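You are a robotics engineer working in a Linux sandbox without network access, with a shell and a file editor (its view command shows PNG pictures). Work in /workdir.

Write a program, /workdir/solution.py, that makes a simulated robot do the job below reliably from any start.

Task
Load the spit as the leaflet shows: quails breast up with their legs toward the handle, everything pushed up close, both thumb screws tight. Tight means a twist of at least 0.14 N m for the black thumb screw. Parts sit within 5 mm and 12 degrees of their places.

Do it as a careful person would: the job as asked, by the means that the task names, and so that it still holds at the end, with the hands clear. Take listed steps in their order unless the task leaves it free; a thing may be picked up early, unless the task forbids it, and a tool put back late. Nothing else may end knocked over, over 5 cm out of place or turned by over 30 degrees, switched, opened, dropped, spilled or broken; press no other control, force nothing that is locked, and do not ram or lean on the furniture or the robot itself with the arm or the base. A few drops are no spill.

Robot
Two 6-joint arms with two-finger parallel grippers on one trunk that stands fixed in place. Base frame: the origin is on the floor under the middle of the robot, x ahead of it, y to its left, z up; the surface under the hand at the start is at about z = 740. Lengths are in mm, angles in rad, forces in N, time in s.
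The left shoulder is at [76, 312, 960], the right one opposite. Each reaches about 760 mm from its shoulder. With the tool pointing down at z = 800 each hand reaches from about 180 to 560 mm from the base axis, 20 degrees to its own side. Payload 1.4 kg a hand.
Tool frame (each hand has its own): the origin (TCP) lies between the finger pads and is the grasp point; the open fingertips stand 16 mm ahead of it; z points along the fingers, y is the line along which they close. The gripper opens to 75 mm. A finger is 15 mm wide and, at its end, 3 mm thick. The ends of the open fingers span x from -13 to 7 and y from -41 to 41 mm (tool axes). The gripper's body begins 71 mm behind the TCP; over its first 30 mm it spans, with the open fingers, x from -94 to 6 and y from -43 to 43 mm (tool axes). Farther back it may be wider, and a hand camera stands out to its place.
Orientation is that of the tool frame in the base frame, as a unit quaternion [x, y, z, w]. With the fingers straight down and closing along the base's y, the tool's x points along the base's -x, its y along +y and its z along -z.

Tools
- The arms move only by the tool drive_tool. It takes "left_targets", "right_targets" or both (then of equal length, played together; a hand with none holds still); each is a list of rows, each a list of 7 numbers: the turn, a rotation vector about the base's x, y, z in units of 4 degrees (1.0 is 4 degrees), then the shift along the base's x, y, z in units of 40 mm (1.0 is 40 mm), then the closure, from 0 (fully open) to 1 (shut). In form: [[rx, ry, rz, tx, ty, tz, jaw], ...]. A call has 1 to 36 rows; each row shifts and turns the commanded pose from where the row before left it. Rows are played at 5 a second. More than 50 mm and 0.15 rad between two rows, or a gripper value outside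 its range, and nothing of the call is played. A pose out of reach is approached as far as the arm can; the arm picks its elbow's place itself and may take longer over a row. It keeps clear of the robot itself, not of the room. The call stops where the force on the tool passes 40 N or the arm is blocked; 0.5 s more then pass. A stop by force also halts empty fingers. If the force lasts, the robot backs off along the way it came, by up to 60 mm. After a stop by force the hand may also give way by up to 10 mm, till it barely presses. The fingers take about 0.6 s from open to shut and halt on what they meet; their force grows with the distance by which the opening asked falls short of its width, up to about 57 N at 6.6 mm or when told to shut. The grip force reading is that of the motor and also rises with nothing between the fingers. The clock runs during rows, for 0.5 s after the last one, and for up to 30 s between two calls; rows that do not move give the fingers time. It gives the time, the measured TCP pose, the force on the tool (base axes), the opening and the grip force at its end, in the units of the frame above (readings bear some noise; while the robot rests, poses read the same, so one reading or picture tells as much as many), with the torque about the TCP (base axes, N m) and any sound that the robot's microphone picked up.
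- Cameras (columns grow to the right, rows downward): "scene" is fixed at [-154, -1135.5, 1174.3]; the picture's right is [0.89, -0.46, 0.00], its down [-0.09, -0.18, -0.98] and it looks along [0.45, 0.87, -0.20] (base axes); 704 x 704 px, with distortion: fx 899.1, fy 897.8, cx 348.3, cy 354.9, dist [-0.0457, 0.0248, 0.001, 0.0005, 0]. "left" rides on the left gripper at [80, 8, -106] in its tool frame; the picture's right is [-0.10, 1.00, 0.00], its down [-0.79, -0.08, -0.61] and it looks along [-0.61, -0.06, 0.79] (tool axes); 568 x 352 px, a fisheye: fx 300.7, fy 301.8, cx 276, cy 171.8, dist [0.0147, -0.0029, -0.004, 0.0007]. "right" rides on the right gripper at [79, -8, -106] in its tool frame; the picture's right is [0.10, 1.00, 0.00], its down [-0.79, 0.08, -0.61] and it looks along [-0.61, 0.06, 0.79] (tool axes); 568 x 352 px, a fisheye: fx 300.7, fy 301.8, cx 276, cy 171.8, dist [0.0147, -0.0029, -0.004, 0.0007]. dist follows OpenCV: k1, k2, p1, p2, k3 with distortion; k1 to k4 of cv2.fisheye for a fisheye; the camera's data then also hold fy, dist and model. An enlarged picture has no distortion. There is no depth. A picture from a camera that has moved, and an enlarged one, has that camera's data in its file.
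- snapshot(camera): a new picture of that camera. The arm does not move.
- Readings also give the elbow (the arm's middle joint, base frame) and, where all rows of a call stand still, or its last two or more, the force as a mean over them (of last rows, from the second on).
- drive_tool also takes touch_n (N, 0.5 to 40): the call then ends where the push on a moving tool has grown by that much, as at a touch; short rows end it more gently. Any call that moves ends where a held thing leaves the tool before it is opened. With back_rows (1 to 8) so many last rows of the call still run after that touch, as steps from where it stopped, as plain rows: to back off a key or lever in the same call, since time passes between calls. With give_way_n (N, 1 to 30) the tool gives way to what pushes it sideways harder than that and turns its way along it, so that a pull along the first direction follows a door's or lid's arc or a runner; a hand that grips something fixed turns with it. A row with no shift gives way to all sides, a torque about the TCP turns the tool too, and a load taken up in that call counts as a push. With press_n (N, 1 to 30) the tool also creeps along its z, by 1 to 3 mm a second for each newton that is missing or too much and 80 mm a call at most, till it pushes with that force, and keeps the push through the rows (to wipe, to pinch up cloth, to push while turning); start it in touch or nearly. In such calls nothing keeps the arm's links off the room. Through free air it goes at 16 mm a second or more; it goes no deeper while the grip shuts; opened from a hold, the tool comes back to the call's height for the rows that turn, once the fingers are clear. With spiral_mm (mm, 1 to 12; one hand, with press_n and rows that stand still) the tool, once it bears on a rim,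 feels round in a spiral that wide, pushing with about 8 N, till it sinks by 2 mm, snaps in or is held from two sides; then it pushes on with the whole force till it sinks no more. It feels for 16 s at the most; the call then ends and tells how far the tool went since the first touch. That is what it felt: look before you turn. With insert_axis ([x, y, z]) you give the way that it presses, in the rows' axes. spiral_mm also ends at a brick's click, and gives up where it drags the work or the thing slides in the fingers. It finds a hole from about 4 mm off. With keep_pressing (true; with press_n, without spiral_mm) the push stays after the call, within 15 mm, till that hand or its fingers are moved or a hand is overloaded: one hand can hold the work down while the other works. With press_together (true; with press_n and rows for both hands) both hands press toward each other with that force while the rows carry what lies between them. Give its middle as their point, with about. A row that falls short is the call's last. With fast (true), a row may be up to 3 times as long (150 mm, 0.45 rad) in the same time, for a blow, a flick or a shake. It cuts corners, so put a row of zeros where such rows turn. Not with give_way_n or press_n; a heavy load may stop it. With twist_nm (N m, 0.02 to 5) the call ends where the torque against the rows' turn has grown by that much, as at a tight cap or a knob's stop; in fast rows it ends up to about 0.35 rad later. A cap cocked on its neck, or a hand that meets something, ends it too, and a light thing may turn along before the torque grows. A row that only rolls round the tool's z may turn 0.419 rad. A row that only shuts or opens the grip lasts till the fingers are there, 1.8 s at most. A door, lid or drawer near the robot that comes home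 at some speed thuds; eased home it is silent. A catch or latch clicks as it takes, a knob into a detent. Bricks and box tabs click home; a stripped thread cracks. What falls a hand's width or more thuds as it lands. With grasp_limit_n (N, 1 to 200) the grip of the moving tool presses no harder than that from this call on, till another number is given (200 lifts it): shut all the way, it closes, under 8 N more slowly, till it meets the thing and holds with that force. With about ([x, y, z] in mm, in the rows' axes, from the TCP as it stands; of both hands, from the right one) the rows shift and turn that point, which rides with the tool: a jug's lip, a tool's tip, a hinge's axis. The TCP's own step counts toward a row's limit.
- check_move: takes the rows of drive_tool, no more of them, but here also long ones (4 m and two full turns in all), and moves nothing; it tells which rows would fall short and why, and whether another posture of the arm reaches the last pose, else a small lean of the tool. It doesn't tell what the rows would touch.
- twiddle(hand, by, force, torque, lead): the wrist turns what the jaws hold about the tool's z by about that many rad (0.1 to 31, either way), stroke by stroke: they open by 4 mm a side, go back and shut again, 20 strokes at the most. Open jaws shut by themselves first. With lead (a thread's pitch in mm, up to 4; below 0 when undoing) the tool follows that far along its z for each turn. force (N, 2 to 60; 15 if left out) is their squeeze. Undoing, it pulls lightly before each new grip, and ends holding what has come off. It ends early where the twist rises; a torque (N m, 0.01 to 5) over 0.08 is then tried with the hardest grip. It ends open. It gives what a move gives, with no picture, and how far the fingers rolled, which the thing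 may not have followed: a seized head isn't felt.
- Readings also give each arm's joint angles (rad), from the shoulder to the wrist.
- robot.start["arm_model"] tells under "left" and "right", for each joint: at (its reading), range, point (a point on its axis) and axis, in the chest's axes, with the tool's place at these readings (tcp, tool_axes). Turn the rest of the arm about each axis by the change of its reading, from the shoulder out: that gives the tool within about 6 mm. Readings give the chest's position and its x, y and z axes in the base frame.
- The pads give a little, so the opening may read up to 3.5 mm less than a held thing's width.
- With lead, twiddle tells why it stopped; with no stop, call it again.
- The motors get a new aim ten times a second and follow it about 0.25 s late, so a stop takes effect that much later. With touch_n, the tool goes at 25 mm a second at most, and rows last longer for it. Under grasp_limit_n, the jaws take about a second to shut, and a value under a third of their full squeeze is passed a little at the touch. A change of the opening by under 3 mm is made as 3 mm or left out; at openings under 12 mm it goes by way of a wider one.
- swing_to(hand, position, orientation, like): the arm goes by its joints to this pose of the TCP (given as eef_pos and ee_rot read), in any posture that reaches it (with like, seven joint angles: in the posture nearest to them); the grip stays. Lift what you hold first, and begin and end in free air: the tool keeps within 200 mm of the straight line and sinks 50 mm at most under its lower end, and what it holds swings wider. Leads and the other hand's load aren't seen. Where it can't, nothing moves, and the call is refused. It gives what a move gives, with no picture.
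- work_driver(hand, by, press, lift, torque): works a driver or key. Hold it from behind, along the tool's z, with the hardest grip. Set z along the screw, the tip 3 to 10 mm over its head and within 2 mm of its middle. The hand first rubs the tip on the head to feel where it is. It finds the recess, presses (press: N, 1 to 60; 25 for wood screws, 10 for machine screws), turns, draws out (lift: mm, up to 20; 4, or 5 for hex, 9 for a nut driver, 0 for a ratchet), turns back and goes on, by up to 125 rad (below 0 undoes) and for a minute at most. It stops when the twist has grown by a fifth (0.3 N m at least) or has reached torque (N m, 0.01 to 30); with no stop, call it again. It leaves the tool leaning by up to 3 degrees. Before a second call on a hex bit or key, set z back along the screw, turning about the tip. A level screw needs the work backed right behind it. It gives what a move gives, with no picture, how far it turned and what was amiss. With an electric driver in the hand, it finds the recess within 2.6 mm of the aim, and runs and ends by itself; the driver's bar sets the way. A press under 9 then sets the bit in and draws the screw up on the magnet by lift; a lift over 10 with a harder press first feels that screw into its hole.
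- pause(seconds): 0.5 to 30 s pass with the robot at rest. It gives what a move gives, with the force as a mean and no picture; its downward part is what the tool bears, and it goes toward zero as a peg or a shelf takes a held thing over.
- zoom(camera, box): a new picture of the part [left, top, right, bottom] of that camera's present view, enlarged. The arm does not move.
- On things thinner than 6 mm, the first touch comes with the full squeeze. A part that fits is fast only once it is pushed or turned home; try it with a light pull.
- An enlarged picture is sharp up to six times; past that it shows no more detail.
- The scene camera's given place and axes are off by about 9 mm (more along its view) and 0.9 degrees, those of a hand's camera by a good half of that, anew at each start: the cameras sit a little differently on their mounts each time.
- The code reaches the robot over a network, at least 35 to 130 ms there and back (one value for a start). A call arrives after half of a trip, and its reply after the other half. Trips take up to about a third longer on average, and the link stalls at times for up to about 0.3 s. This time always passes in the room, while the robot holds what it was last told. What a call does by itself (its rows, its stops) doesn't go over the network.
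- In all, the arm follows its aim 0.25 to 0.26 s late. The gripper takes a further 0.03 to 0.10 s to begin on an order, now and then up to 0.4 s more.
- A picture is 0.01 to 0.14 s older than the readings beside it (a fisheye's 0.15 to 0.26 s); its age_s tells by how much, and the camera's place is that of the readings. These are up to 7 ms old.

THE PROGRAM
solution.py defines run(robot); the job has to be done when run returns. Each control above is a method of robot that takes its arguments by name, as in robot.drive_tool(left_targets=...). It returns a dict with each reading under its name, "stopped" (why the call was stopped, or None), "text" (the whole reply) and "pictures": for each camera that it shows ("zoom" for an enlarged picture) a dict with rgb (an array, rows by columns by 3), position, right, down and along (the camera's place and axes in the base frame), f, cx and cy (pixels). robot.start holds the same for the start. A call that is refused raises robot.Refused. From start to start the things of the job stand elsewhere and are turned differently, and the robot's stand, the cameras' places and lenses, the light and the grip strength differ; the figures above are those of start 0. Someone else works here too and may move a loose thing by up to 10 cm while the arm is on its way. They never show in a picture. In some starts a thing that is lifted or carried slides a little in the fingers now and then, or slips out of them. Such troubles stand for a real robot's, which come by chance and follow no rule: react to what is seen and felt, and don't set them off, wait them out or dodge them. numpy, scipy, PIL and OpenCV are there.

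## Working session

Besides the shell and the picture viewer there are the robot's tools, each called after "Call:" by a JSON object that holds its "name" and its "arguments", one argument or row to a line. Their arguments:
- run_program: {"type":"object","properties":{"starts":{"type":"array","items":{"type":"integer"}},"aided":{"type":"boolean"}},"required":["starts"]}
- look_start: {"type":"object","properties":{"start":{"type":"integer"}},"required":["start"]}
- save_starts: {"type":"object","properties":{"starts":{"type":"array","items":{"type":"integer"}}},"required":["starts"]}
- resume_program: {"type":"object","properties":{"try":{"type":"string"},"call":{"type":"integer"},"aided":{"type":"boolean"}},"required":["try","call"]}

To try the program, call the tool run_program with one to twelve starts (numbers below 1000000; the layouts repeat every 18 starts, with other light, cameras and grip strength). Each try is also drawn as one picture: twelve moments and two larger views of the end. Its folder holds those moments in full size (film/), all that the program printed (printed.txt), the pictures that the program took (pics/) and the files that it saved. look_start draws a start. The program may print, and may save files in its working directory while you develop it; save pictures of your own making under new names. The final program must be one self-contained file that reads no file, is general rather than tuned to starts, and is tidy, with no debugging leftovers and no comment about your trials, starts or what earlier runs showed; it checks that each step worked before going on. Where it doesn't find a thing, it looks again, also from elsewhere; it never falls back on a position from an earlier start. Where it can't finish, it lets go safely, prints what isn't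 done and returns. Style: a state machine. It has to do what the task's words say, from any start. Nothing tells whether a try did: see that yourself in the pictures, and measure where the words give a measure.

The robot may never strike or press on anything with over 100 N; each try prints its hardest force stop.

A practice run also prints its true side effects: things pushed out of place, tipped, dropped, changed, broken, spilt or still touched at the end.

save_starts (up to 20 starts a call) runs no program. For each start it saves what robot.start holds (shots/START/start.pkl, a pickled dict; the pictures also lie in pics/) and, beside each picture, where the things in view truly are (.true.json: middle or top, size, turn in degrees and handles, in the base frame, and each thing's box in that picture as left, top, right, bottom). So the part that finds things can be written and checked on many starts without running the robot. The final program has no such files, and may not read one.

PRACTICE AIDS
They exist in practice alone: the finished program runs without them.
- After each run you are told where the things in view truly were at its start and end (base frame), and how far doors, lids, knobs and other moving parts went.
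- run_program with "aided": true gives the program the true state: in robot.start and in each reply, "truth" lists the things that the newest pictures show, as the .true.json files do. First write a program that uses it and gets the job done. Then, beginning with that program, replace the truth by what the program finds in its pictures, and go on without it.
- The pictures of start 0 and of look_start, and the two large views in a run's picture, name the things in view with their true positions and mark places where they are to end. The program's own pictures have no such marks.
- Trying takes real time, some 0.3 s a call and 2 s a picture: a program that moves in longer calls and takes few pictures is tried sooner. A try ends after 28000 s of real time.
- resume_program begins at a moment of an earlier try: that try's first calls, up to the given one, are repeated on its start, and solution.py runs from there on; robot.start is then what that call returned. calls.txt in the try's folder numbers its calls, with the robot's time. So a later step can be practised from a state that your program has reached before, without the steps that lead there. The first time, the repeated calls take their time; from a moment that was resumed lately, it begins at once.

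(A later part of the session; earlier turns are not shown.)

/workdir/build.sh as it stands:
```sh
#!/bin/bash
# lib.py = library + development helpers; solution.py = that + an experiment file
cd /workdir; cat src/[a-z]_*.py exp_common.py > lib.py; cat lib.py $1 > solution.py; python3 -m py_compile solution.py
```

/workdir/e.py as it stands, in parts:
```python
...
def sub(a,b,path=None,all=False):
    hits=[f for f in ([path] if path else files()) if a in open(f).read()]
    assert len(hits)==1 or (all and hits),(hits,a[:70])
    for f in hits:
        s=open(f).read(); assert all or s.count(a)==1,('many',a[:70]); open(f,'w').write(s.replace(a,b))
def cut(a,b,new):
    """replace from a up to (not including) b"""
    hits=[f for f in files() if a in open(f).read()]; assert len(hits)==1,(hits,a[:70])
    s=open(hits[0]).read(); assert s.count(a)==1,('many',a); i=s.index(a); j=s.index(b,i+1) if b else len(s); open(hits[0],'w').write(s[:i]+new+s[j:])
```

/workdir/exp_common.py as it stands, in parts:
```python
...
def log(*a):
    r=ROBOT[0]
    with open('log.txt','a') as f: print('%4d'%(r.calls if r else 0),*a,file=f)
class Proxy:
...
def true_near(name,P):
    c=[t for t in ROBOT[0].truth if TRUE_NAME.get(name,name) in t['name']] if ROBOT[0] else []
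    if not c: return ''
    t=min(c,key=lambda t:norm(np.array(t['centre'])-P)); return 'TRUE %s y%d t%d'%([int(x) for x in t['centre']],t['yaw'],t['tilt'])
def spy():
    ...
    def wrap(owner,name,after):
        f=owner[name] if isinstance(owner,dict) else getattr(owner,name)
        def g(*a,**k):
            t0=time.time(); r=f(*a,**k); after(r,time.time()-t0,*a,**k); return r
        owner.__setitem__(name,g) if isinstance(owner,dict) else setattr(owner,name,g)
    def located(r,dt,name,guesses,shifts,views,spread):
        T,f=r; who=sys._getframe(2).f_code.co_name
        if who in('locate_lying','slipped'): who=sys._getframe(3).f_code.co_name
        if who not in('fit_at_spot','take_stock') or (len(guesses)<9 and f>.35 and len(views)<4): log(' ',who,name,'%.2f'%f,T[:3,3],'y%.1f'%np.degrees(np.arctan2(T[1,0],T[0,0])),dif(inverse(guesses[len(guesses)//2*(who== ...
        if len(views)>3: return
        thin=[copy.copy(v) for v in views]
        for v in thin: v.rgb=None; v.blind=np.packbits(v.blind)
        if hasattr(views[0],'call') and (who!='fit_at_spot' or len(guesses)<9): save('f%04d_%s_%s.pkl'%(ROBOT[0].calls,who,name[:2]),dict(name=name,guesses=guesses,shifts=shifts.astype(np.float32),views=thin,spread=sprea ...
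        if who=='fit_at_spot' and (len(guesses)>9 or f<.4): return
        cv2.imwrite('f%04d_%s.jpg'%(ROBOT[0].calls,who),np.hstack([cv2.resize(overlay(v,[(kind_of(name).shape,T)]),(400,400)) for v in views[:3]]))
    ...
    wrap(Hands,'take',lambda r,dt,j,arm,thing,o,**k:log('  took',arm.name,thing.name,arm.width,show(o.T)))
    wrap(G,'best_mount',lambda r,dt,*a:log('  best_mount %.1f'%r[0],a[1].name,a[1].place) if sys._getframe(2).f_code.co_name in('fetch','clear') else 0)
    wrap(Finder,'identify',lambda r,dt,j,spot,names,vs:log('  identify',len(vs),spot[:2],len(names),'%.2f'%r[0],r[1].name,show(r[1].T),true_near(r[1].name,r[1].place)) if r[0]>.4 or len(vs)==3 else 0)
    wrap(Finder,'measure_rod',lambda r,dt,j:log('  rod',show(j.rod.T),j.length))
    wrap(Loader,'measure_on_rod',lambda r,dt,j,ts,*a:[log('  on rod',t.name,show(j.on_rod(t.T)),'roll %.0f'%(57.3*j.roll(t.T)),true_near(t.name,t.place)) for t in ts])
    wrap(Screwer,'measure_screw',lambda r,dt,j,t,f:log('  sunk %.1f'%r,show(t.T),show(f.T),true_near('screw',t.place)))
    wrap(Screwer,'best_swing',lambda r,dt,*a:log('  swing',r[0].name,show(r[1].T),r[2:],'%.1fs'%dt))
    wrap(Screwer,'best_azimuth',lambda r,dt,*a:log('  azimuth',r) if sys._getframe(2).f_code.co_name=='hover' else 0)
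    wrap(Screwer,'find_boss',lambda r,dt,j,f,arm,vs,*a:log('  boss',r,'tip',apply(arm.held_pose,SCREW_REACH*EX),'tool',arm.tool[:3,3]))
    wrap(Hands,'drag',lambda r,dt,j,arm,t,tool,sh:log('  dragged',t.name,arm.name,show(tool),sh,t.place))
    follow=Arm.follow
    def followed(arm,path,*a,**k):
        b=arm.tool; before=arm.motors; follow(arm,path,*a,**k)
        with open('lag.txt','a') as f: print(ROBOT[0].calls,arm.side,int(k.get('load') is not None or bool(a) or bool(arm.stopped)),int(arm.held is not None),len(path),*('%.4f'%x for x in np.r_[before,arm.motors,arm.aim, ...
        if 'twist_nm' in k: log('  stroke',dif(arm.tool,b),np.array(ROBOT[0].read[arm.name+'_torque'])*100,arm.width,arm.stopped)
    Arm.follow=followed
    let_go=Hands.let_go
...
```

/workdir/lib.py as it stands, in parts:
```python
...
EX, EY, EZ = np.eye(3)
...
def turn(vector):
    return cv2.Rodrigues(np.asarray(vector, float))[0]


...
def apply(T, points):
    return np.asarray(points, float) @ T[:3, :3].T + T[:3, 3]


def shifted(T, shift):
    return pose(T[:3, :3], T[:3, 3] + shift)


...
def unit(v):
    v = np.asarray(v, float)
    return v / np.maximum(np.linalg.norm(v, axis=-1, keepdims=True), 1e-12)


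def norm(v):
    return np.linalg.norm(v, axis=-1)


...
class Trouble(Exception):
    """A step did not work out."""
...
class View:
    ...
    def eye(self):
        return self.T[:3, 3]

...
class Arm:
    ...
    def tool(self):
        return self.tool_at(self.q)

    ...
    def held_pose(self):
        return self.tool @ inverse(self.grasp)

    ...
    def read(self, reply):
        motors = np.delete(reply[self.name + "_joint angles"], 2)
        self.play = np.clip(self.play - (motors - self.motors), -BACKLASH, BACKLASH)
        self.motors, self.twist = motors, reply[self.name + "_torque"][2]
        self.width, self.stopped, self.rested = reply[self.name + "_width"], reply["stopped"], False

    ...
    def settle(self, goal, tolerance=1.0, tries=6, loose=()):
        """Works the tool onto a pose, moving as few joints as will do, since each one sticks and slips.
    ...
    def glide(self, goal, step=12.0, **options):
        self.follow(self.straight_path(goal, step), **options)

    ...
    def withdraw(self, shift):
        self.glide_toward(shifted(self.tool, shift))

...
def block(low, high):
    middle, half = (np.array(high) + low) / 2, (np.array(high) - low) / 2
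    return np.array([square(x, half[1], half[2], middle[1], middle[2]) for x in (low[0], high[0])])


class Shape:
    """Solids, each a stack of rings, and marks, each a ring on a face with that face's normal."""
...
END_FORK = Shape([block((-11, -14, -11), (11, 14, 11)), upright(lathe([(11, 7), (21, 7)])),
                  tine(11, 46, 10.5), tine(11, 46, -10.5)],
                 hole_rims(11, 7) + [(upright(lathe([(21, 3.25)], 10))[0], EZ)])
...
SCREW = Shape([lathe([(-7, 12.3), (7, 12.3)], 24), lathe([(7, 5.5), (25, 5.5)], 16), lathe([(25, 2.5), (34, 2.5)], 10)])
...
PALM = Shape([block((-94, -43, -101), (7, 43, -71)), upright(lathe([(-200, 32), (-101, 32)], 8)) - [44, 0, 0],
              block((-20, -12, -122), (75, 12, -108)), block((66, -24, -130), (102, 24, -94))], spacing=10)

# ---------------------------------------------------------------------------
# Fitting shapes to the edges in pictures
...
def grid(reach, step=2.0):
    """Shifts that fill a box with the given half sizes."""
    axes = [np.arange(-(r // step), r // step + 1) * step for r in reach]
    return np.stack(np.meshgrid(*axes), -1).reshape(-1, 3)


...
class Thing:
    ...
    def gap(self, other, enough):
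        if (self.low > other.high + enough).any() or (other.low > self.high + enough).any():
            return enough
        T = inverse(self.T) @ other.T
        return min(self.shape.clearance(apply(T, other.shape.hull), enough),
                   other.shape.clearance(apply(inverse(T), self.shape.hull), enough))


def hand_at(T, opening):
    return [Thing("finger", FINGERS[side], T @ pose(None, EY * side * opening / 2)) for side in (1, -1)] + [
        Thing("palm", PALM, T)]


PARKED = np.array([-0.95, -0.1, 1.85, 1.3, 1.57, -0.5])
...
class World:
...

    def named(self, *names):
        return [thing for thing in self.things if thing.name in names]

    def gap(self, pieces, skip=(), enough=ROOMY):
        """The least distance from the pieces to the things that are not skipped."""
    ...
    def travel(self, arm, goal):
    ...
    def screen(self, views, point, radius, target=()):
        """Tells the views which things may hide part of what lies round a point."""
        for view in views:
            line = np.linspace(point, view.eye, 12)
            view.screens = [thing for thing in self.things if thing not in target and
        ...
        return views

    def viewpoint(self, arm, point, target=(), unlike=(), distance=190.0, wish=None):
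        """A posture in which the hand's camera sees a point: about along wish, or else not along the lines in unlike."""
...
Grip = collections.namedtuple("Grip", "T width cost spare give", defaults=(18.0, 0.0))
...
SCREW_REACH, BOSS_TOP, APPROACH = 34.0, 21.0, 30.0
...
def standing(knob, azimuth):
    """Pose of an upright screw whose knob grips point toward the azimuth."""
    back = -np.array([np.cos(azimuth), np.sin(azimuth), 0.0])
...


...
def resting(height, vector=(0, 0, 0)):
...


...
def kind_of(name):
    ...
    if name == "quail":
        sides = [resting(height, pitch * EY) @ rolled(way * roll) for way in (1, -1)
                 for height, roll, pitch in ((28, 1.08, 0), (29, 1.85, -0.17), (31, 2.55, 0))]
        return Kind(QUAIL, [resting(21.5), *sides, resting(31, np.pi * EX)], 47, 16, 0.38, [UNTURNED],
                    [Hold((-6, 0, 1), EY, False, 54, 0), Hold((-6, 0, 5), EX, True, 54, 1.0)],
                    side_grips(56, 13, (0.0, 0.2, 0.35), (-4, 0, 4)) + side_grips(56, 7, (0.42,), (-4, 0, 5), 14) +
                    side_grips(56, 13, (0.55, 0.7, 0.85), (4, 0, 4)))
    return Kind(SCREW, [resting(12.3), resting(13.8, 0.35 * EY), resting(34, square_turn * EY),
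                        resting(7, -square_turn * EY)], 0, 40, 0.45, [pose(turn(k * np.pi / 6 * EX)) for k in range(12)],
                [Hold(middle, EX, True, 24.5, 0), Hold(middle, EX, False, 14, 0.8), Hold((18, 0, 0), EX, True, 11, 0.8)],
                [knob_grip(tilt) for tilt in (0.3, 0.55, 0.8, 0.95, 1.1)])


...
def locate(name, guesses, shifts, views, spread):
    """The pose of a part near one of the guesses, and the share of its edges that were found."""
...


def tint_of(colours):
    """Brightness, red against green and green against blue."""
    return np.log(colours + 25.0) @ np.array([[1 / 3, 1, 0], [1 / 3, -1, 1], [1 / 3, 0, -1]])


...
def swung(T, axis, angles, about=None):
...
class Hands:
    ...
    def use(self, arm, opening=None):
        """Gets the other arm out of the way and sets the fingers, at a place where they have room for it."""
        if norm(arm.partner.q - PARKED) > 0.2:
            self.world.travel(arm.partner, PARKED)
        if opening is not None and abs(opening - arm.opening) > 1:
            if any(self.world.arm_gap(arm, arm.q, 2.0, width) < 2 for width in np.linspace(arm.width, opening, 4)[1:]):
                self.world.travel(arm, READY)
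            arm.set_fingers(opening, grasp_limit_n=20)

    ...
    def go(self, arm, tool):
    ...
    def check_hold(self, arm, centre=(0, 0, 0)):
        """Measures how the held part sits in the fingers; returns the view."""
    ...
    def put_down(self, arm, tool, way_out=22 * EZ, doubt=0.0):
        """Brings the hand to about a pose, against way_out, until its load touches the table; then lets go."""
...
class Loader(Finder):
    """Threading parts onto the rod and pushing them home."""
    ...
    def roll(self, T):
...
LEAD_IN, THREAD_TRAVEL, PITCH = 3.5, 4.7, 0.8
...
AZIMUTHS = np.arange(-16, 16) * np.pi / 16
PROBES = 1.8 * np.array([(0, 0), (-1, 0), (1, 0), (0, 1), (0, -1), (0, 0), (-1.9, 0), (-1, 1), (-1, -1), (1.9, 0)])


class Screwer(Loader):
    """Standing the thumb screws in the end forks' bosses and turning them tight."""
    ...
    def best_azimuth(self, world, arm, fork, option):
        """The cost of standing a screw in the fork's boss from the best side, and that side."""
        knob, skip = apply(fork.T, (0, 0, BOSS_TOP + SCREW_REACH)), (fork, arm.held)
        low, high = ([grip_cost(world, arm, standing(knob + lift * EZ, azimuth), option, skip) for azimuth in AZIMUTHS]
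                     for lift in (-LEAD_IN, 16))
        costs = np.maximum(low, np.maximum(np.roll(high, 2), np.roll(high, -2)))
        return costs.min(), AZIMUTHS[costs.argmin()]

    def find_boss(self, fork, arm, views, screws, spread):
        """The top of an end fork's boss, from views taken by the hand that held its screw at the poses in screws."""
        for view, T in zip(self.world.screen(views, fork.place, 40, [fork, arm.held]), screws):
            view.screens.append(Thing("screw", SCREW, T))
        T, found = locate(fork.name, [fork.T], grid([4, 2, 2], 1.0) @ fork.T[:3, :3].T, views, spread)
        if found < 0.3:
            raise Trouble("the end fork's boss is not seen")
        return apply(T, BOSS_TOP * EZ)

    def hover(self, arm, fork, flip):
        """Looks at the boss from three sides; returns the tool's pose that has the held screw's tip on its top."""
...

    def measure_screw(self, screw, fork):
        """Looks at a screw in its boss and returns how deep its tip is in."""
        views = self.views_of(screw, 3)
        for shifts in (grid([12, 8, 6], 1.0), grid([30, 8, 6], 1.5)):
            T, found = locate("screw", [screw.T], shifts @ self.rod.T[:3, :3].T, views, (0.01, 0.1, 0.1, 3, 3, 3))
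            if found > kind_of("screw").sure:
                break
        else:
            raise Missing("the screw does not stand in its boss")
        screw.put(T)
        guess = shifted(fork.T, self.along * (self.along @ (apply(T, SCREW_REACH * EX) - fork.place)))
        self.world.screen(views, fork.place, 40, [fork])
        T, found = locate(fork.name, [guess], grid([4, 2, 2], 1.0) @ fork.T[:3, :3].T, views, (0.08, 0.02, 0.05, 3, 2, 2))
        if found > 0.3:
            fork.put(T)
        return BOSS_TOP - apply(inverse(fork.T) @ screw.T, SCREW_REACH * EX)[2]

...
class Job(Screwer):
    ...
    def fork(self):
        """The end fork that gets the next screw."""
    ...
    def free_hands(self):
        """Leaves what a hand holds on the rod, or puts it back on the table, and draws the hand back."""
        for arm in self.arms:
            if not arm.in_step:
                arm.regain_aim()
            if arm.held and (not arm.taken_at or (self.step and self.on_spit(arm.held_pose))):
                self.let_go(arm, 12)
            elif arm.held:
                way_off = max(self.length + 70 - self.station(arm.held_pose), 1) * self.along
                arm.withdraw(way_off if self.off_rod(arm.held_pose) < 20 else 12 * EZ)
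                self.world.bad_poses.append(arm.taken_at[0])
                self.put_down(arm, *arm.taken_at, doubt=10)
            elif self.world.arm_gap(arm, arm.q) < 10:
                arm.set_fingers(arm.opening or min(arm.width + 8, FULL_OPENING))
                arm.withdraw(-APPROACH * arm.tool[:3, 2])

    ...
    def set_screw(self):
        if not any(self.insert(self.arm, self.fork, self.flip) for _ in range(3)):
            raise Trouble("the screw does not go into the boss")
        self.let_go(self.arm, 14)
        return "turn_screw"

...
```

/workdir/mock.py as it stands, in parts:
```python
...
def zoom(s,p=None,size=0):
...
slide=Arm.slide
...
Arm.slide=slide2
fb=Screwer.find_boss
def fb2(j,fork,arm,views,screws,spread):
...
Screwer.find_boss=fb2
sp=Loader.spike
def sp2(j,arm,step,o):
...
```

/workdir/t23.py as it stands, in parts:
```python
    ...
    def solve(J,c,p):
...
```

View /workdir/v/a.png

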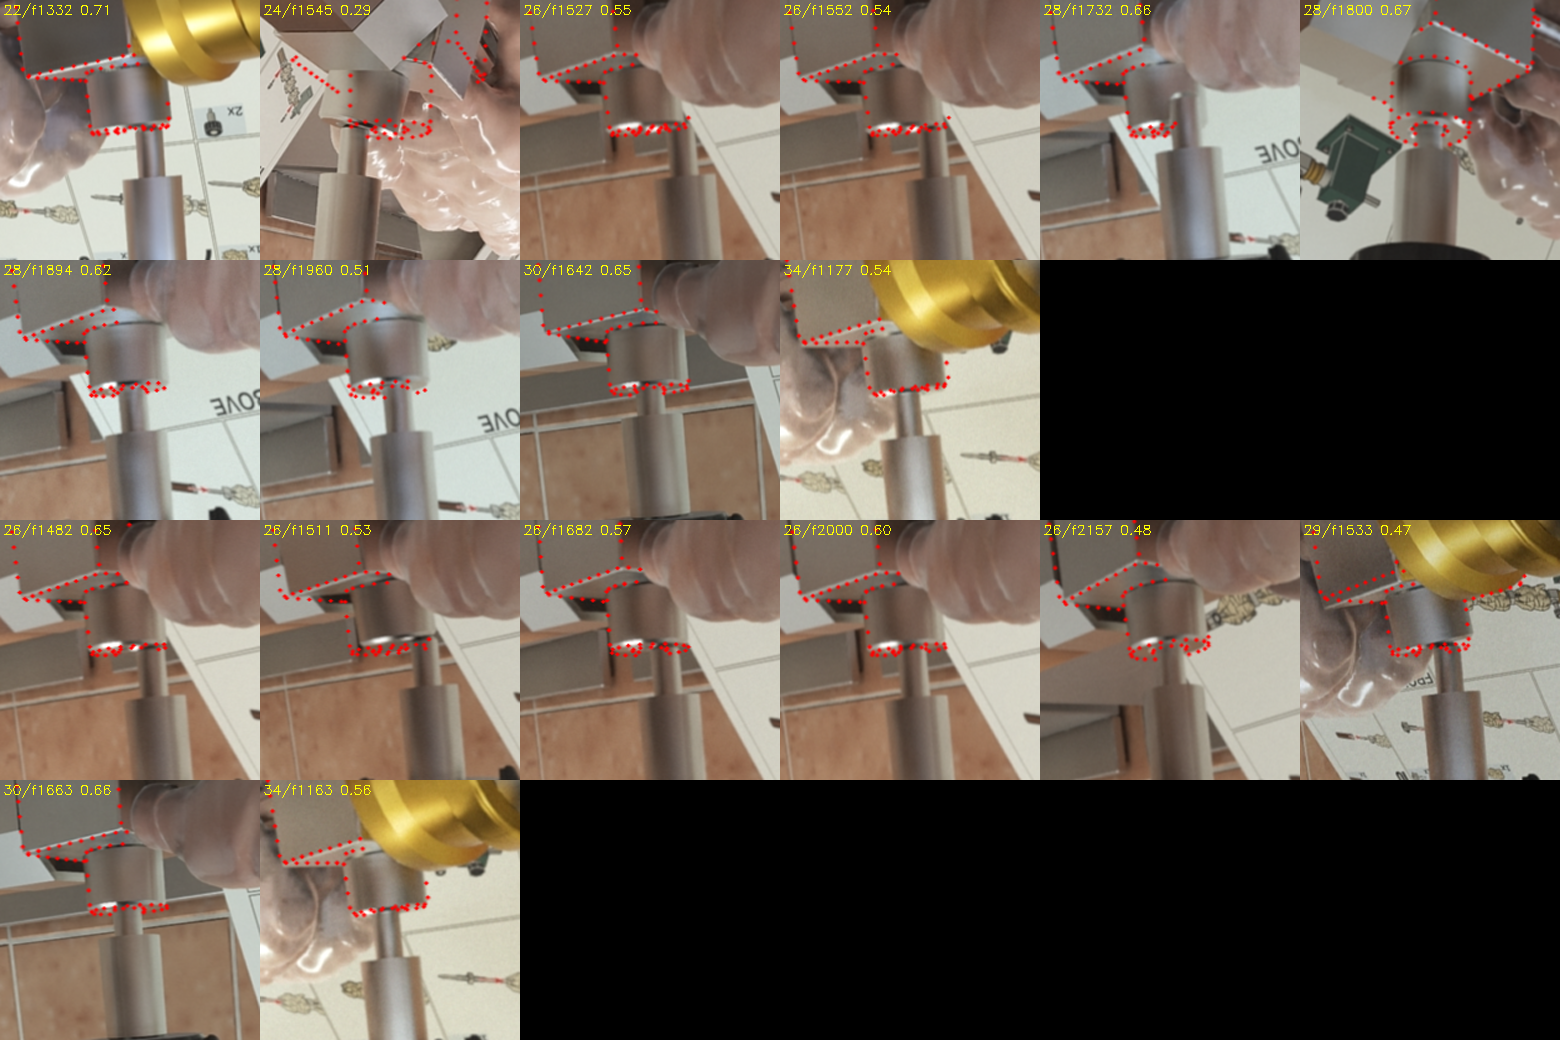

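```bash
cd /workdir && cat e.py && cat > ed16.py <<'E'
from e import *
cut('    def find_boss(self, fork, arm, views, screws, spread):','    def measure_screw(self, screw, fork):','''    def hover(self, arm, fork, flip, slant):
        """Holds the screw over the boss, with the other hand's camera watching from the side; returns the azimuth."""
        cost, azimuth = self.best_azimuth(self.world, arm, fork, Grip(flip @ arm.grasp, arm.width, 0))
        if not np.isfinite(cost):
            raise Trouble("the screw is not held well for the boss")
        top, wish = apply(fork.T, BOSS_TOP * EZ), turn((azimuth + arm.side * slant) * EZ) @ unit(EX - 0.5 * EZ)
        self.use(arm)
        self.go(arm, standing(top + (SCREW_REACH + 14) * EZ, azimuth) @ flip @ arm.grasp)
        world = self.world.beside(arm)
        world.travel(arm.partner, world.viewpoint(arm.partner, top, [fork, arm.held], distance=210.0, wish=wish))
        return azimuth

    def seen_miss(self, arm, fork):
        """The way from the held screw's tip to the top of the boss, if the cameras of both hands agree on it."""
        own = self.check_hold(arm, SCREW_REACH * EX)
        other = arm.partner.zoom(apply(fork.T, 30 * EZ), 110)
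        screw, hand = Thing("screw", SCREW, arm.held_pose), hand_at(arm.tool, arm.width)
        self.world.screen([own, other], fork.place, 40, [fork, arm.held])
        own.screens.append(screw)
        (near, found_near), (far, found_far) = (locate_across(fork, view, 12) for view in (own, other))
        top = apply(near, BOSS_TOP * EZ)
        other.T = shifted(other.T, top - apply(far, BOSS_TOP * EZ))
        other.screens = hand + [Thing("", END_FORK, near)]
        seen, found_screw = locate_across(screw, other, 9)
        weights = [np.eye(3) - 0.98 * np.outer(*[unit(top - view.eye)] * 2) for view in (own, other)]
        misses = [top - apply(T, SCREW_REACH * EX) for T in (screw.T, seen)]
        miss = np.linalg.solve(sum(weights), sum(map(np.dot, weights, misses)))
        if min(found_near, found_far, found_screw) > 0.36 and norm(weights[0] @ (misses[0] - miss)) < 1.1:
            return miss

    def insert(self, arm, fork, flip, slant):
        """Steers the held screw into the boss by sight; tells whether it stands in the hole."""
        azimuth = self.hover(arm, fork, flip, slant)
        target, force = apply(arm.held_pose, SCREW_REACH * EX), 0.0
        for probe in range(10):
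            miss = self.seen_miss(arm, fork)
            if miss is None:
                break
            if norm(miss[:2]) < 1.8 and miss[2] > 2.4:
                return True
            if norm(miss[:2]) < 1.0 and force == 1.5:
                force = 3.0
                arm.slide(arm.tool, -EZ, LEAD_IN + 2.5 - miss[2], force, 3)
                continue
            target[2] = apply(arm.held_pose, SCREW_REACH * EX)[2]
            target, force = target + miss * ([0.75, 0.75, 1] if probe > 1 else 1), 1.5
            if miss[2] > -2:
                arm.glide(shifted(arm.tool, (3 + miss[2]) * EZ), 4)
            start = standing(target + (SCREW_REACH + 3) * EZ, azimuth) @ flip @ arm.grasp
            arm.glide(start, 5)
            arm.settle(start, 0.6, 5, [EZ])
            arm.slide(start, -EZ, LEAD_IN + 5, force, 3)
        arm.withdraw(12 * EZ)
        return False

''')
sub('PROBES = 1.8 * np.array([(0, 0), (-1, 0), (1, 0), (0, 1), (0, -1), (0, 0), (-1.9, 0), (-1, 1), (-1, -1), (1.9, 0)])\n','')
sub('''        costs = np.maximum(low, np.maximum(np.roll(high, 2), np.roll(high, -2)))
''','''        costs = np.maximum(low, high) + 3 * np.maximum(arm.side * AZIMUTHS + 0.3, 0)  # Room for the other hand.
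''')
sub('self.insert(self.arm, self.fork, self.flip) for _ in range(3)','self.insert(self.arm, self.fork, self.flip, slant) for slant in (1.45, 1.0, 1.9)')
sub('''def tint_of(colours):''','''def locate_across(thing, view, reach):
    """Locates a part in one view, up to reach mm across the line of sight from where it is thought to be."""
    sight = unit(thing.place - view.eye)
    level = unit(np.cross(sight, EZ))
    shifts = grid([reach, reach, 0], 0.8) @ [level, np.cross(level, sight), sight]
    rolls, spread = ((0,), (0.01, 0.02, 0.02)) if thing.name == "screw" else ((0, -0.05, 0.05), (0.05, 0.01, 0.04))
    return locate(thing.name, swung(thing.T, thing.T[:3, 0], rolls), shifts, [view], spread + (2, 2, 2))


def tint_of(colours):''')
sub('''    def named(self, *names):''','''    def beside(self, arm):
        """The world with an arm's hand in it, for the other arm to move in."""
        world = copy.copy(self)
        world.things = self.things + hand_at(arm.tool, arm.width) + [Thing("wrist", WRIST, arm.tool)]
        return world

    def named(self, *names):''')
sub('self.world.travel(arm.partner, PARKED)','self.world.beside(arm).travel(arm.partner, PARKED)')
sub('''                self.put_down(arm, *arm.taken_at, doubt=10)''','''                self.use(arm)
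                self.put_down(arm, *arm.taken_at, doubt=10)''')
sub('''block((66, -24, -130), (102, 24, -94))], spacing=10)
''','''block((66, -24, -130), (102, 24, -94))], spacing=10)
WRIST = Shape([block((-105, -58, -250), (20, 58, -65))], spacing=25)
''')
sub('resting(7, -square_turn * EY)], 0, 40, 0.45','resting(7, -square_turn * EY)], 0, 14, 0.45')
sub("""    wrap(Screwer,'find_boss',lambda r,dt,j,f,arm,vs,*a:log('  boss',r,'tip',apply(arm.held_pose,SCREW_REACH*EX),'tool',arm.tool[:3,3]))""","""    wrap(Screwer,'seen_miss',lambda r,dt,j,arm,f:log('  MISS',r,'tip',apply(arm.held_pose,SCREW_REACH*EX),'lines',*[unit(f.place+21*EZ-(a.tool@a.mount)[:3,3])*57.3 for a in (arm,arm.partner)],arm.width,true_near('screw',arm.held_pose[:3,3])))""",'exp_common.py')
sub("if who in('locate_lying','slipped')","if who in('locate_lying','slipped','locate_across')",'exp_common.py')
sub("""        if len(views)>3: return
""","""        if len(views)>3: return
        if who in('<genexpr>','seen_miss'): who='miss%d%s'%(views[0].call%10,name[0])
""",'exp_common.py')
E
python3 ed16.py && python3 - <<'E'
s=open('mock.py').read()
a=s.index('fb=Screwer.find_boss'); b=s.index('sp=Loader.spike')
s=s[:a]+'''def sm(j,arm,fork):
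    top=apply(fork.T,BOSS_TOP*EZ); m=top-apply(arm.held_pose,SCREW_REACH*EX)
    if m[2]<-8:
        L=[top-(a.tool@a.mount)[:3,3] for a in (arm,arm.partner)]
        print('   watch',arm.name,top,*['az %.0f el %.0f d %.0f;'%(57.3*np.arctan2(l[1],l[0]),-57.3*np.arcsin(unit(l)[2]),norm(l)) for l in L],'gap %.0f'%min(p.gap(o,200.) for p in hand_at(arm.tool,24) for o in hand_at(arm.partner.tool,75)))
    return m
Screwer.seen_miss=sm
'''+s[b:]
open('mock.py','w').write(s)
E
./build.sh exp9.py; python3 lint.py | tail; (timeout 550 python3 mock.py 12 8 10 9 > o1.txt 2>&1 & timeout 550 python3 mock.py 13 4 5 2 > o2.txt 2>&1; wait); cat o1.txt o2.txt | grep -v "spike\|transfer [^s]\|DRAG" | cut -c1-200
```

```text
import glob
def files(): return sorted(glob.glob('/workdir/src/*.py'))
def sub(a,b,path=None,all=False):
    hits=[f for f in ([path] if path else files()) if a in open(f).read()]
    assert len(hits)==1 or (all and hits),(hits,a[:70])
    for f in hits:
        s=open(f).read(); assert all or s.count(a)==1,('many',a[:70]); open(f,'w').write(s.replace(a,b))
def cut(a,b,new):
    """replace from a up to (not including) b"""
    hits=[f for f in files() if a in open(f).read()]; assert len(hits)==1,(hits,a[:70])
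    s=open(hits[0]).read(); assert s.count(a)==1,('many',a); i=s.index(a); j=s.index(b,i+1) if b else len(s); open(hits[0],'w').write(s[:i]+new+s[j:])
unused globals []
unknown attrs ['CORNER', 'SIZE', 'STEP']
unused attrs ['__doc__', 'advance', 'back_off', 'change_hands', 'close_up', 'fetch', 'find_parts', 'gauge', 'give_up', 'inspect', 'recover', 'review', 'set_screw', 'shoot', 'turn_screw']
bad call take 1012
long lines []
== layout 12 [640. 340. 820.]
   lift cost 3.5 quail right fetch
   transfer screw [440.2 494.9] -> [435. 150.] fetch 1s
   watch left [640. 305. 841.] az -25 el 12 d 144; az 70 el 30 d 378; gap 82
   swing left tilt 0.90 1.96
   transfer screw [458.5 102.2] -> [435. 115.] fetch 1s
   watch left [640. -27. 841.] az -37 el 12 d 144; az 48 el 16 d 284; gap 44
   swing right tilt 1.10 1.57
   end None 9 2 changes 5 calls 728 rows 6006 pics 134 cpu 35 routes 159 3s
== layout 8 [540. 340. 820.]
   lift cost 3.3 double fork left transfer
   watch left [540. 305. 841.] az -48 el 12 d 144; az 39 el 17 d 284; gap 48
   swing left tilt 0.15 2.75
   transfer screw [405.5 358.5] -> [470. -25.] fetch 1s
   watch right [540. -27. 841.] az 71 el 13 d 146; az -23 el 26 d 210; gap 13
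   swing right tilt 0.70 2.16
   end None 9 2 changes 5 calls 667 rows 6116 pics 131 cpu 61 routes 158 4s
== layout 10 [540. 240. 820.]
   lift cost 3.0 screw left transfer
   transfer screw [592.1 219. ] -> [400.  45.] clear 1s
   watch left [540. 205. 841.] az -59 el 12 d 144; az 23 el 26 d 284; gap 54
   swing left tilt 0.30 2.75
   transfer screw [364.6 112.8] -> [400.  10.] fetch 1s
   watch left [ 540. -127.  841.] az -59 el 12 d 144; az 23 el 26 d 284; gap 54
   swing right tilt 0.70 2.55
   end None 9 2 changes 4 calls 646 rows 5883 pics 133 cpu 63 routes 156 4s
== layout 9 [540. 140. 820.]
   lift cost 5.6 double fork left transfer
   transfer screw [415.5 244.7] -> [400.  45.] fetch 1s
   watch left [540. 105. 841.] az -70 el 12 d 144; az 19 el 23 d 284; gap 36
   swing left tilt 0.50 2.36
   transfer screw [492.9 203. ] -> [365. -95.] fetch 1s
   watch right [ 540. -227.  841.] az 59 el 13 d 146; az -23 el 26 d 210; gap 12
   swing right tilt 0.30 2.75
   end None 9 2 changes 2 calls 603 rows 5480 pics 123 cpu 65 routes 143 3s
== layout 13 [590. 340. 820.]
   lift cost 2.9 double fork left transfer
   watch left [590. 304. 841.] az -48 el 12 d 144; az 39 el 17 d 284; gap 48
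   swing left tilt 0.70 2.36
   watch left [590. -27. 841.] az -59 el 12 d 144; az 23 el 26 d 284; gap 54
   swing right tilt 1.10 2.16
   end None 9 2 changes 5 calls 696 rows 6235 pics 136 cpu 51 routes 163 4s
== layout 4 [490. 390. 820.]
   lift cost 3.0 quail right transfer
   transfer screw [419.7 191.9] -> [400. 150.] fetch 1s
   watch left [490. 355. 841.] az -48 el 12 d 144; az 39 el 17 d 283; gap 48
   swing left tilt 0.15 2.75
   transfer screw [310.3 366.3] -> [330.  10.] fetch 1s
   watch left [490.  23. 841.] az -59 el 12 d 144; az 23 el 26 d 284; gap 54
   swing left tilt 0.50 2.36
   end None 9 2 changes 5 calls 657 rows 5946 pics 131 cpu 63 routes 155 4s
== layout 5 [540. 240. 820.]
   lift cost 4.1 double fork right transfer
   lift cost 3.5 screw left transfer
   transfer screw [639.4 154.9] -> [400. 115.] clear 1s
   watch left [540. 205. 841.] az -59 el 12 d 144; az 23 el 26 d 284; gap 54
   swing left tilt 0.30 2.75
   watch left [ 540. -127.  841.] az -59 el 12 d 144; az 23 el 26 d 284; gap 54
   swing right tilt 0.70 2.55
   end None 9 2 changes 4 calls 613 rows 5658 pics 127 cpu 29 routes 147 3s
== layout 2 [590. 290. 820.]
   watch left [590. 255. 841.] az -48 el 12 d 144; az 39 el 17 d 284; gap 48
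   swing left tilt 0.90 2.36
   transfer screw [481.5 230.5] -> [400.  80.] fetch 1s
   watch left [590. -77. 841.] az -37 el 28 d 157; az 48 el 16 d 284; gap 45
   swing right tilt 0.90 1.96
   end None 9 2 changes 5 calls 652 rows 5777 pics 126 cpu 40 routes 146 3s
```

```bash
cd /workdir && python3 - <<'E'
from e import *
sub('''        costs = np.maximum(low, high) + 3 * np.maximum(arm.side * AZIMUTHS + 0.3, 0)  # Room for the other hand.
''','''        costs = np.maximum(low, high) + 2 * (arm.side * AZIMUTHS + 0.55) ** 2  # Each hand keeps to its own side.
''')
sub('distance=210.0','distance=265.0')
E
./build.sh exp9.py; (timeout 570 python3 mock.py 12 8 10 9 0 1 3 6 7 > o1.txt 2>&1 & timeout 570 python3 mock.py 13 4 5 2 11 14 15 16 17 > o2.txt 2>&1; wait); cat o1.txt o2.txt | grep -v "spike\|transfer \|DRAG\|swing\|lift cost" | cut -c1-200; for s in 26 28 29 20 22 23; do grep "STATE fetch screw" runs/050_start$s/log.txt | awk -v s=$s '{printf "%s:%s ",s,$1}'; done
```

```text
== layout 12 [640. 340. 820.]
   watch left [640. 305. 841.] az -37 el 12 d 144; az 48 el 16 d 358; gap 84
   watch left [640. -27. 841.] az -37 el 12 d 144; az 48 el 16 d 265; gap 32
   end None 9 2 changes 5 calls 728 rows 6007 pics 134 cpu 41 routes 159 4s
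== layout 8 [540. 340. 820.]
   watch left [540. 305. 841.] az -37 el 12 d 144; az 48 el 16 d 265; gap 32
   watch right [540. -27. 841.] az 37 el 13 d 146; az -56 el 18 d 265; gap 38
   end None 9 2 changes 5 calls 667 rows 6113 pics 131 cpu 65 routes 158 4s
== layout 10 [540. 240. 820.]
   watch left [540. 205. 841.] az -37 el 12 d 144; az 48 el 16 d 265; gap 32
   watch left [ 540. -127.  841.] az -37 el 12 d 144; az 48 el 16 d 265; gap 32
   end None 9 2 changes 4 calls 646 rows 5874 pics 133 cpu 67 routes 156 4s
== layout 9 [540. 140. 820.]
   watch left [540. 105. 841.] az -37 el 12 d 144; az 48 el 16 d 265; gap 32
   watch right [ 540. -227.  841.] az 37 el 13 d 146; az -56 el 18 d 265; gap 38
   end None 9 2 changes 2 calls 603 rows 5470 pics 123 cpu 66 routes 143 3s
== layout 0 [540. 340. 820.]
   watch left [540. 305. 841.] az -37 el 12 d 144; az 48 el 16 d 265; gap 32
   watch left [540. -27. 841.] az -37 el 12 d 144; az 48 el 16 d 265; gap 32
   end None 9 2 changes 5 calls 671 rows 6081 pics 133 cpu 33 routes 161 4s
== layout 1 [490. 240. 820.]
   watch right [490. 205. 841.] az 48 el 20 d 153; az -38 el 17 d 265; gap 31
   watch right [ 490. -127.  841.] az 37 el 13 d 146; az -56 el 18 d 265; gap 38
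   end None 9 2 changes 3 calls 613 rows 5698 pics 126 cpu 70 routes 149 3s
== layout 3 [540. 240. 820.]
   watch left [540. 205. 841.] az -37 el 12 d 144; az 48 el 16 d 265; gap 32
   watch right [ 540. -127.  841.] az 37 el 13 d 146; az -56 el 18 d 265; gap 38
   end None 9 2 changes 4 calls 634 rows 5921 pics 130 cpu 61 routes 155 4s
== layout 6 [490. 290. 820.]
   watch right [490. 255. 841.] az 48 el 13 d 146; az -38 el 17 d 265; gap 35
   watch left [490. -77. 841.] az -37 el 20 d 150; az 48 el 16 d 265; gap 33
   end None 9 2 changes 4 calls 643 rows 5985 pics 129 cpu 94 routes 157 4s
== layout 7 [540. 340. 820.]
   watch left [540. 305. 841.] az -37 el 12 d 144; az 48 el 16 d 265; gap 32
   watch right [540. -27. 841.] az 37 el 13 d 146; az -56 el 18 d 265; gap 38
   end None 9 2 changes 5 calls 639 rows 5754 pics 123 cpu 54 routes 146 4s
== layout 13 [590. 340. 820.]
   watch left [590. 304. 841.] az -37 el 12 d 144; az 39 el 17 d 358; gap 79
   watch left [590. -27. 841.] az -37 el 12 d 144; az 48 el 16 d 265; gap 32
   end None 9 2 changes 5 calls 696 rows 6240 pics 136 cpu 61 routes 163 4s
== layout 4 [490. 390. 820.]
   watch left [490. 355. 841.] az -37 el 12 d 144; az 48 el 16 d 358; gap 84
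   watch left [490.  23. 841.] az -37 el 12 d 144; az 56 el 18 d 265; gap 36
   end None 9 2 changes 5 calls 657 rows 5925 pics 131 cpu 71 routes 155 4s
== layout 5 [540. 240. 820.]
   watch left [540. 205. 841.] az -37 el 12 d 144; az 48 el 16 d 265; gap 32
   watch left [ 540. -127.  841.] az -37 el 12 d 144; az 48 el 16 d 265; gap 32
   end None 9 2 changes 4 calls 613 rows 5652 pics 127 cpu 31 routes 147 3s
== layout 2 [590. 290. 820.]
   watch left [590. 255. 841.] az -37 el 12 d 144; az 48 el 16 d 265; gap 32
   watch left [590. -77. 841.] az -37 el 28 d 157; az 48 el 16 d 265; gap 32
   end None 9 2 changes 5 calls 652 rows 5780 pics 126 cpu 39 routes 146 3s
== layout 11 [540. 290. 820.]
   watch left [540. 255. 841.] az -37 el 12 d 144; az 48 el 16 d 265; gap 32
   watch right [540. -77. 841.] az 37 el 13 d 146; az -56 el 18 d 265; gap 38
   end None 9 2 changes 4 calls 666 rows 6089 pics 136 cpu 47 routes 163 4s
== layout 14 [590. 240. 820.]
   watch left [590. 204. 841.] az -37 el 20 d 150; az 39 el 17 d 265; gap 26
   watch left [ 590. -127.  841.] az -37 el 12 d 144; az 48 el 16 d 265; gap 32
   end None 9 2 changes 5 calls 703 rows 6485 pics 143 cpu 65 routes 171 4s
== layout 15 [490. 340. 820.]
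   watch left [490. 305. 841.] az -37 el 12 d 144; az 48 el 16 d 265; gap 32
   watch left [490. -27. 841.] az -37 el 12 d 144; az 48 el 16 d 265; gap 32
   end None 9 2 changes 4 calls 591 rows 5646 pics 122 cpu 61 routes 140 4s
== layout 16 [540. 290. 820.]
   watch left [540. 255. 841.] az -37 el 12 d 144; az 48 el 16 d 265; gap 32
   watch left [540. -77. 841.] az -37 el 12 d 144; az 48 el 16 d 265; gap 32
   end None 9 2 changes 4 calls 669 rows 6009 pics 136 cpu 71 routes 160 4s
== layout 17 [590. 190. 820.]
   watch left [590. 155. 841.] az -26 el 40 d 167; az 58 el 35 d 358; gap 50
   watch left [ 590. -177.  841.] az -37 el 12 d 144; az 48 el 16 d 265; gap 32
   end None 9 2 changes 3 calls 677 rows 6370 pics 140 cpu 49 routes 170 5s
26:1184 26:1406 26:1605 26:1893 26:2051 26:2421 28:1276 28:1478 28:1565 28:1646 28:1696 28:1755 28:1824 28:1917 28:1986 28:2275 28:2482 29:1395 29:1652 29:1883 29:2101 20:1123 20:1534 20:2149 22:1197 22:1544 22:1793 23:1311 23:1453 23:1653 23:1684 
```

Call:
{"name": "resume_program", "arguments": {
  "try": "050_start26",
  "call": 1184,
  "aided": true
}}

```text
start 26: the program ran to its end; ended at 3187 s after 561 calls; force stops 0; side effects: none; picture: runs/051_start26/film.png
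truly, at the start (base frame, mm): brass spit bearing middle [452.0, 221.0, 755.0], turned -68.0 degrees; end fork middle [330.0, 175.0, 756.0], turned -19.0 degrees; raw quail middle [350.0, -38.0, 771.0], turned -81.0 degrees; double fork middle [463.0, 439.0, 751.0], turned -178.0 degrees; raw quail middle [359.0, -164.0, 771.0], turned -90.0 degrees; double fork middle [534.0, 233.0, 751.0], turned -103.0 degrees; raw quail middle [369.0, -289.0, 771.0], turned -82.0 degrees; end fork middle [464.0, 106.0, 756.0], turned -149.0 degrees; wooden spit handle middle [518.0, -45.0, 753.0], turned 45.0 degrees; black thumb screw middle [392.0, 358.0, 753.0], turned -89.0 degrees; black thumb screw middle [425.0, 310.0, 753.0], turned 173.0 degrees; steel quail tray middle [359.0, -163.0, 747.0], turned -85.0 degrees; thumb screw holder middle [340.0, 415.0, 749.0], turned -90.0 degrees
truly, at the end (base frame, mm): brass spit bearing middle [540.0, 328.0, 819.0], turned 90.0 degrees; end fork middle [539.0, 287.0, 824.0], turned -93.0 degrees; raw quail middle [541.0, 30.0, 824.0], turned -90.0 degrees; double fork middle [541.0, 84.0, 819.0], turned 90.0 degrees; raw quail middle [541.0, 138.0, 824.0], turned -90.0 degrees; double fork middle [540.0, 192.0, 819.0], turned -90.0 degrees; raw quail middle [539.0, 246.0, 824.0], turned -90.0 degrees; end fork middle [541.0, -11.0, 824.0], turned 86.0 degrees; wooden spit handle middle [540.0, -91.0, 819.0], turned -89.0 degrees; black thumb screw middle [540.0, -28.0, 852.0], turned 157.0 degrees; black thumb screw middle [540.0, 304.0, 852.0], turned -173.0 degrees; thumb screw holder middle [340.0, 415.0, 749.0], turned -90.0 degrees
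loaded 9 screws 2
```

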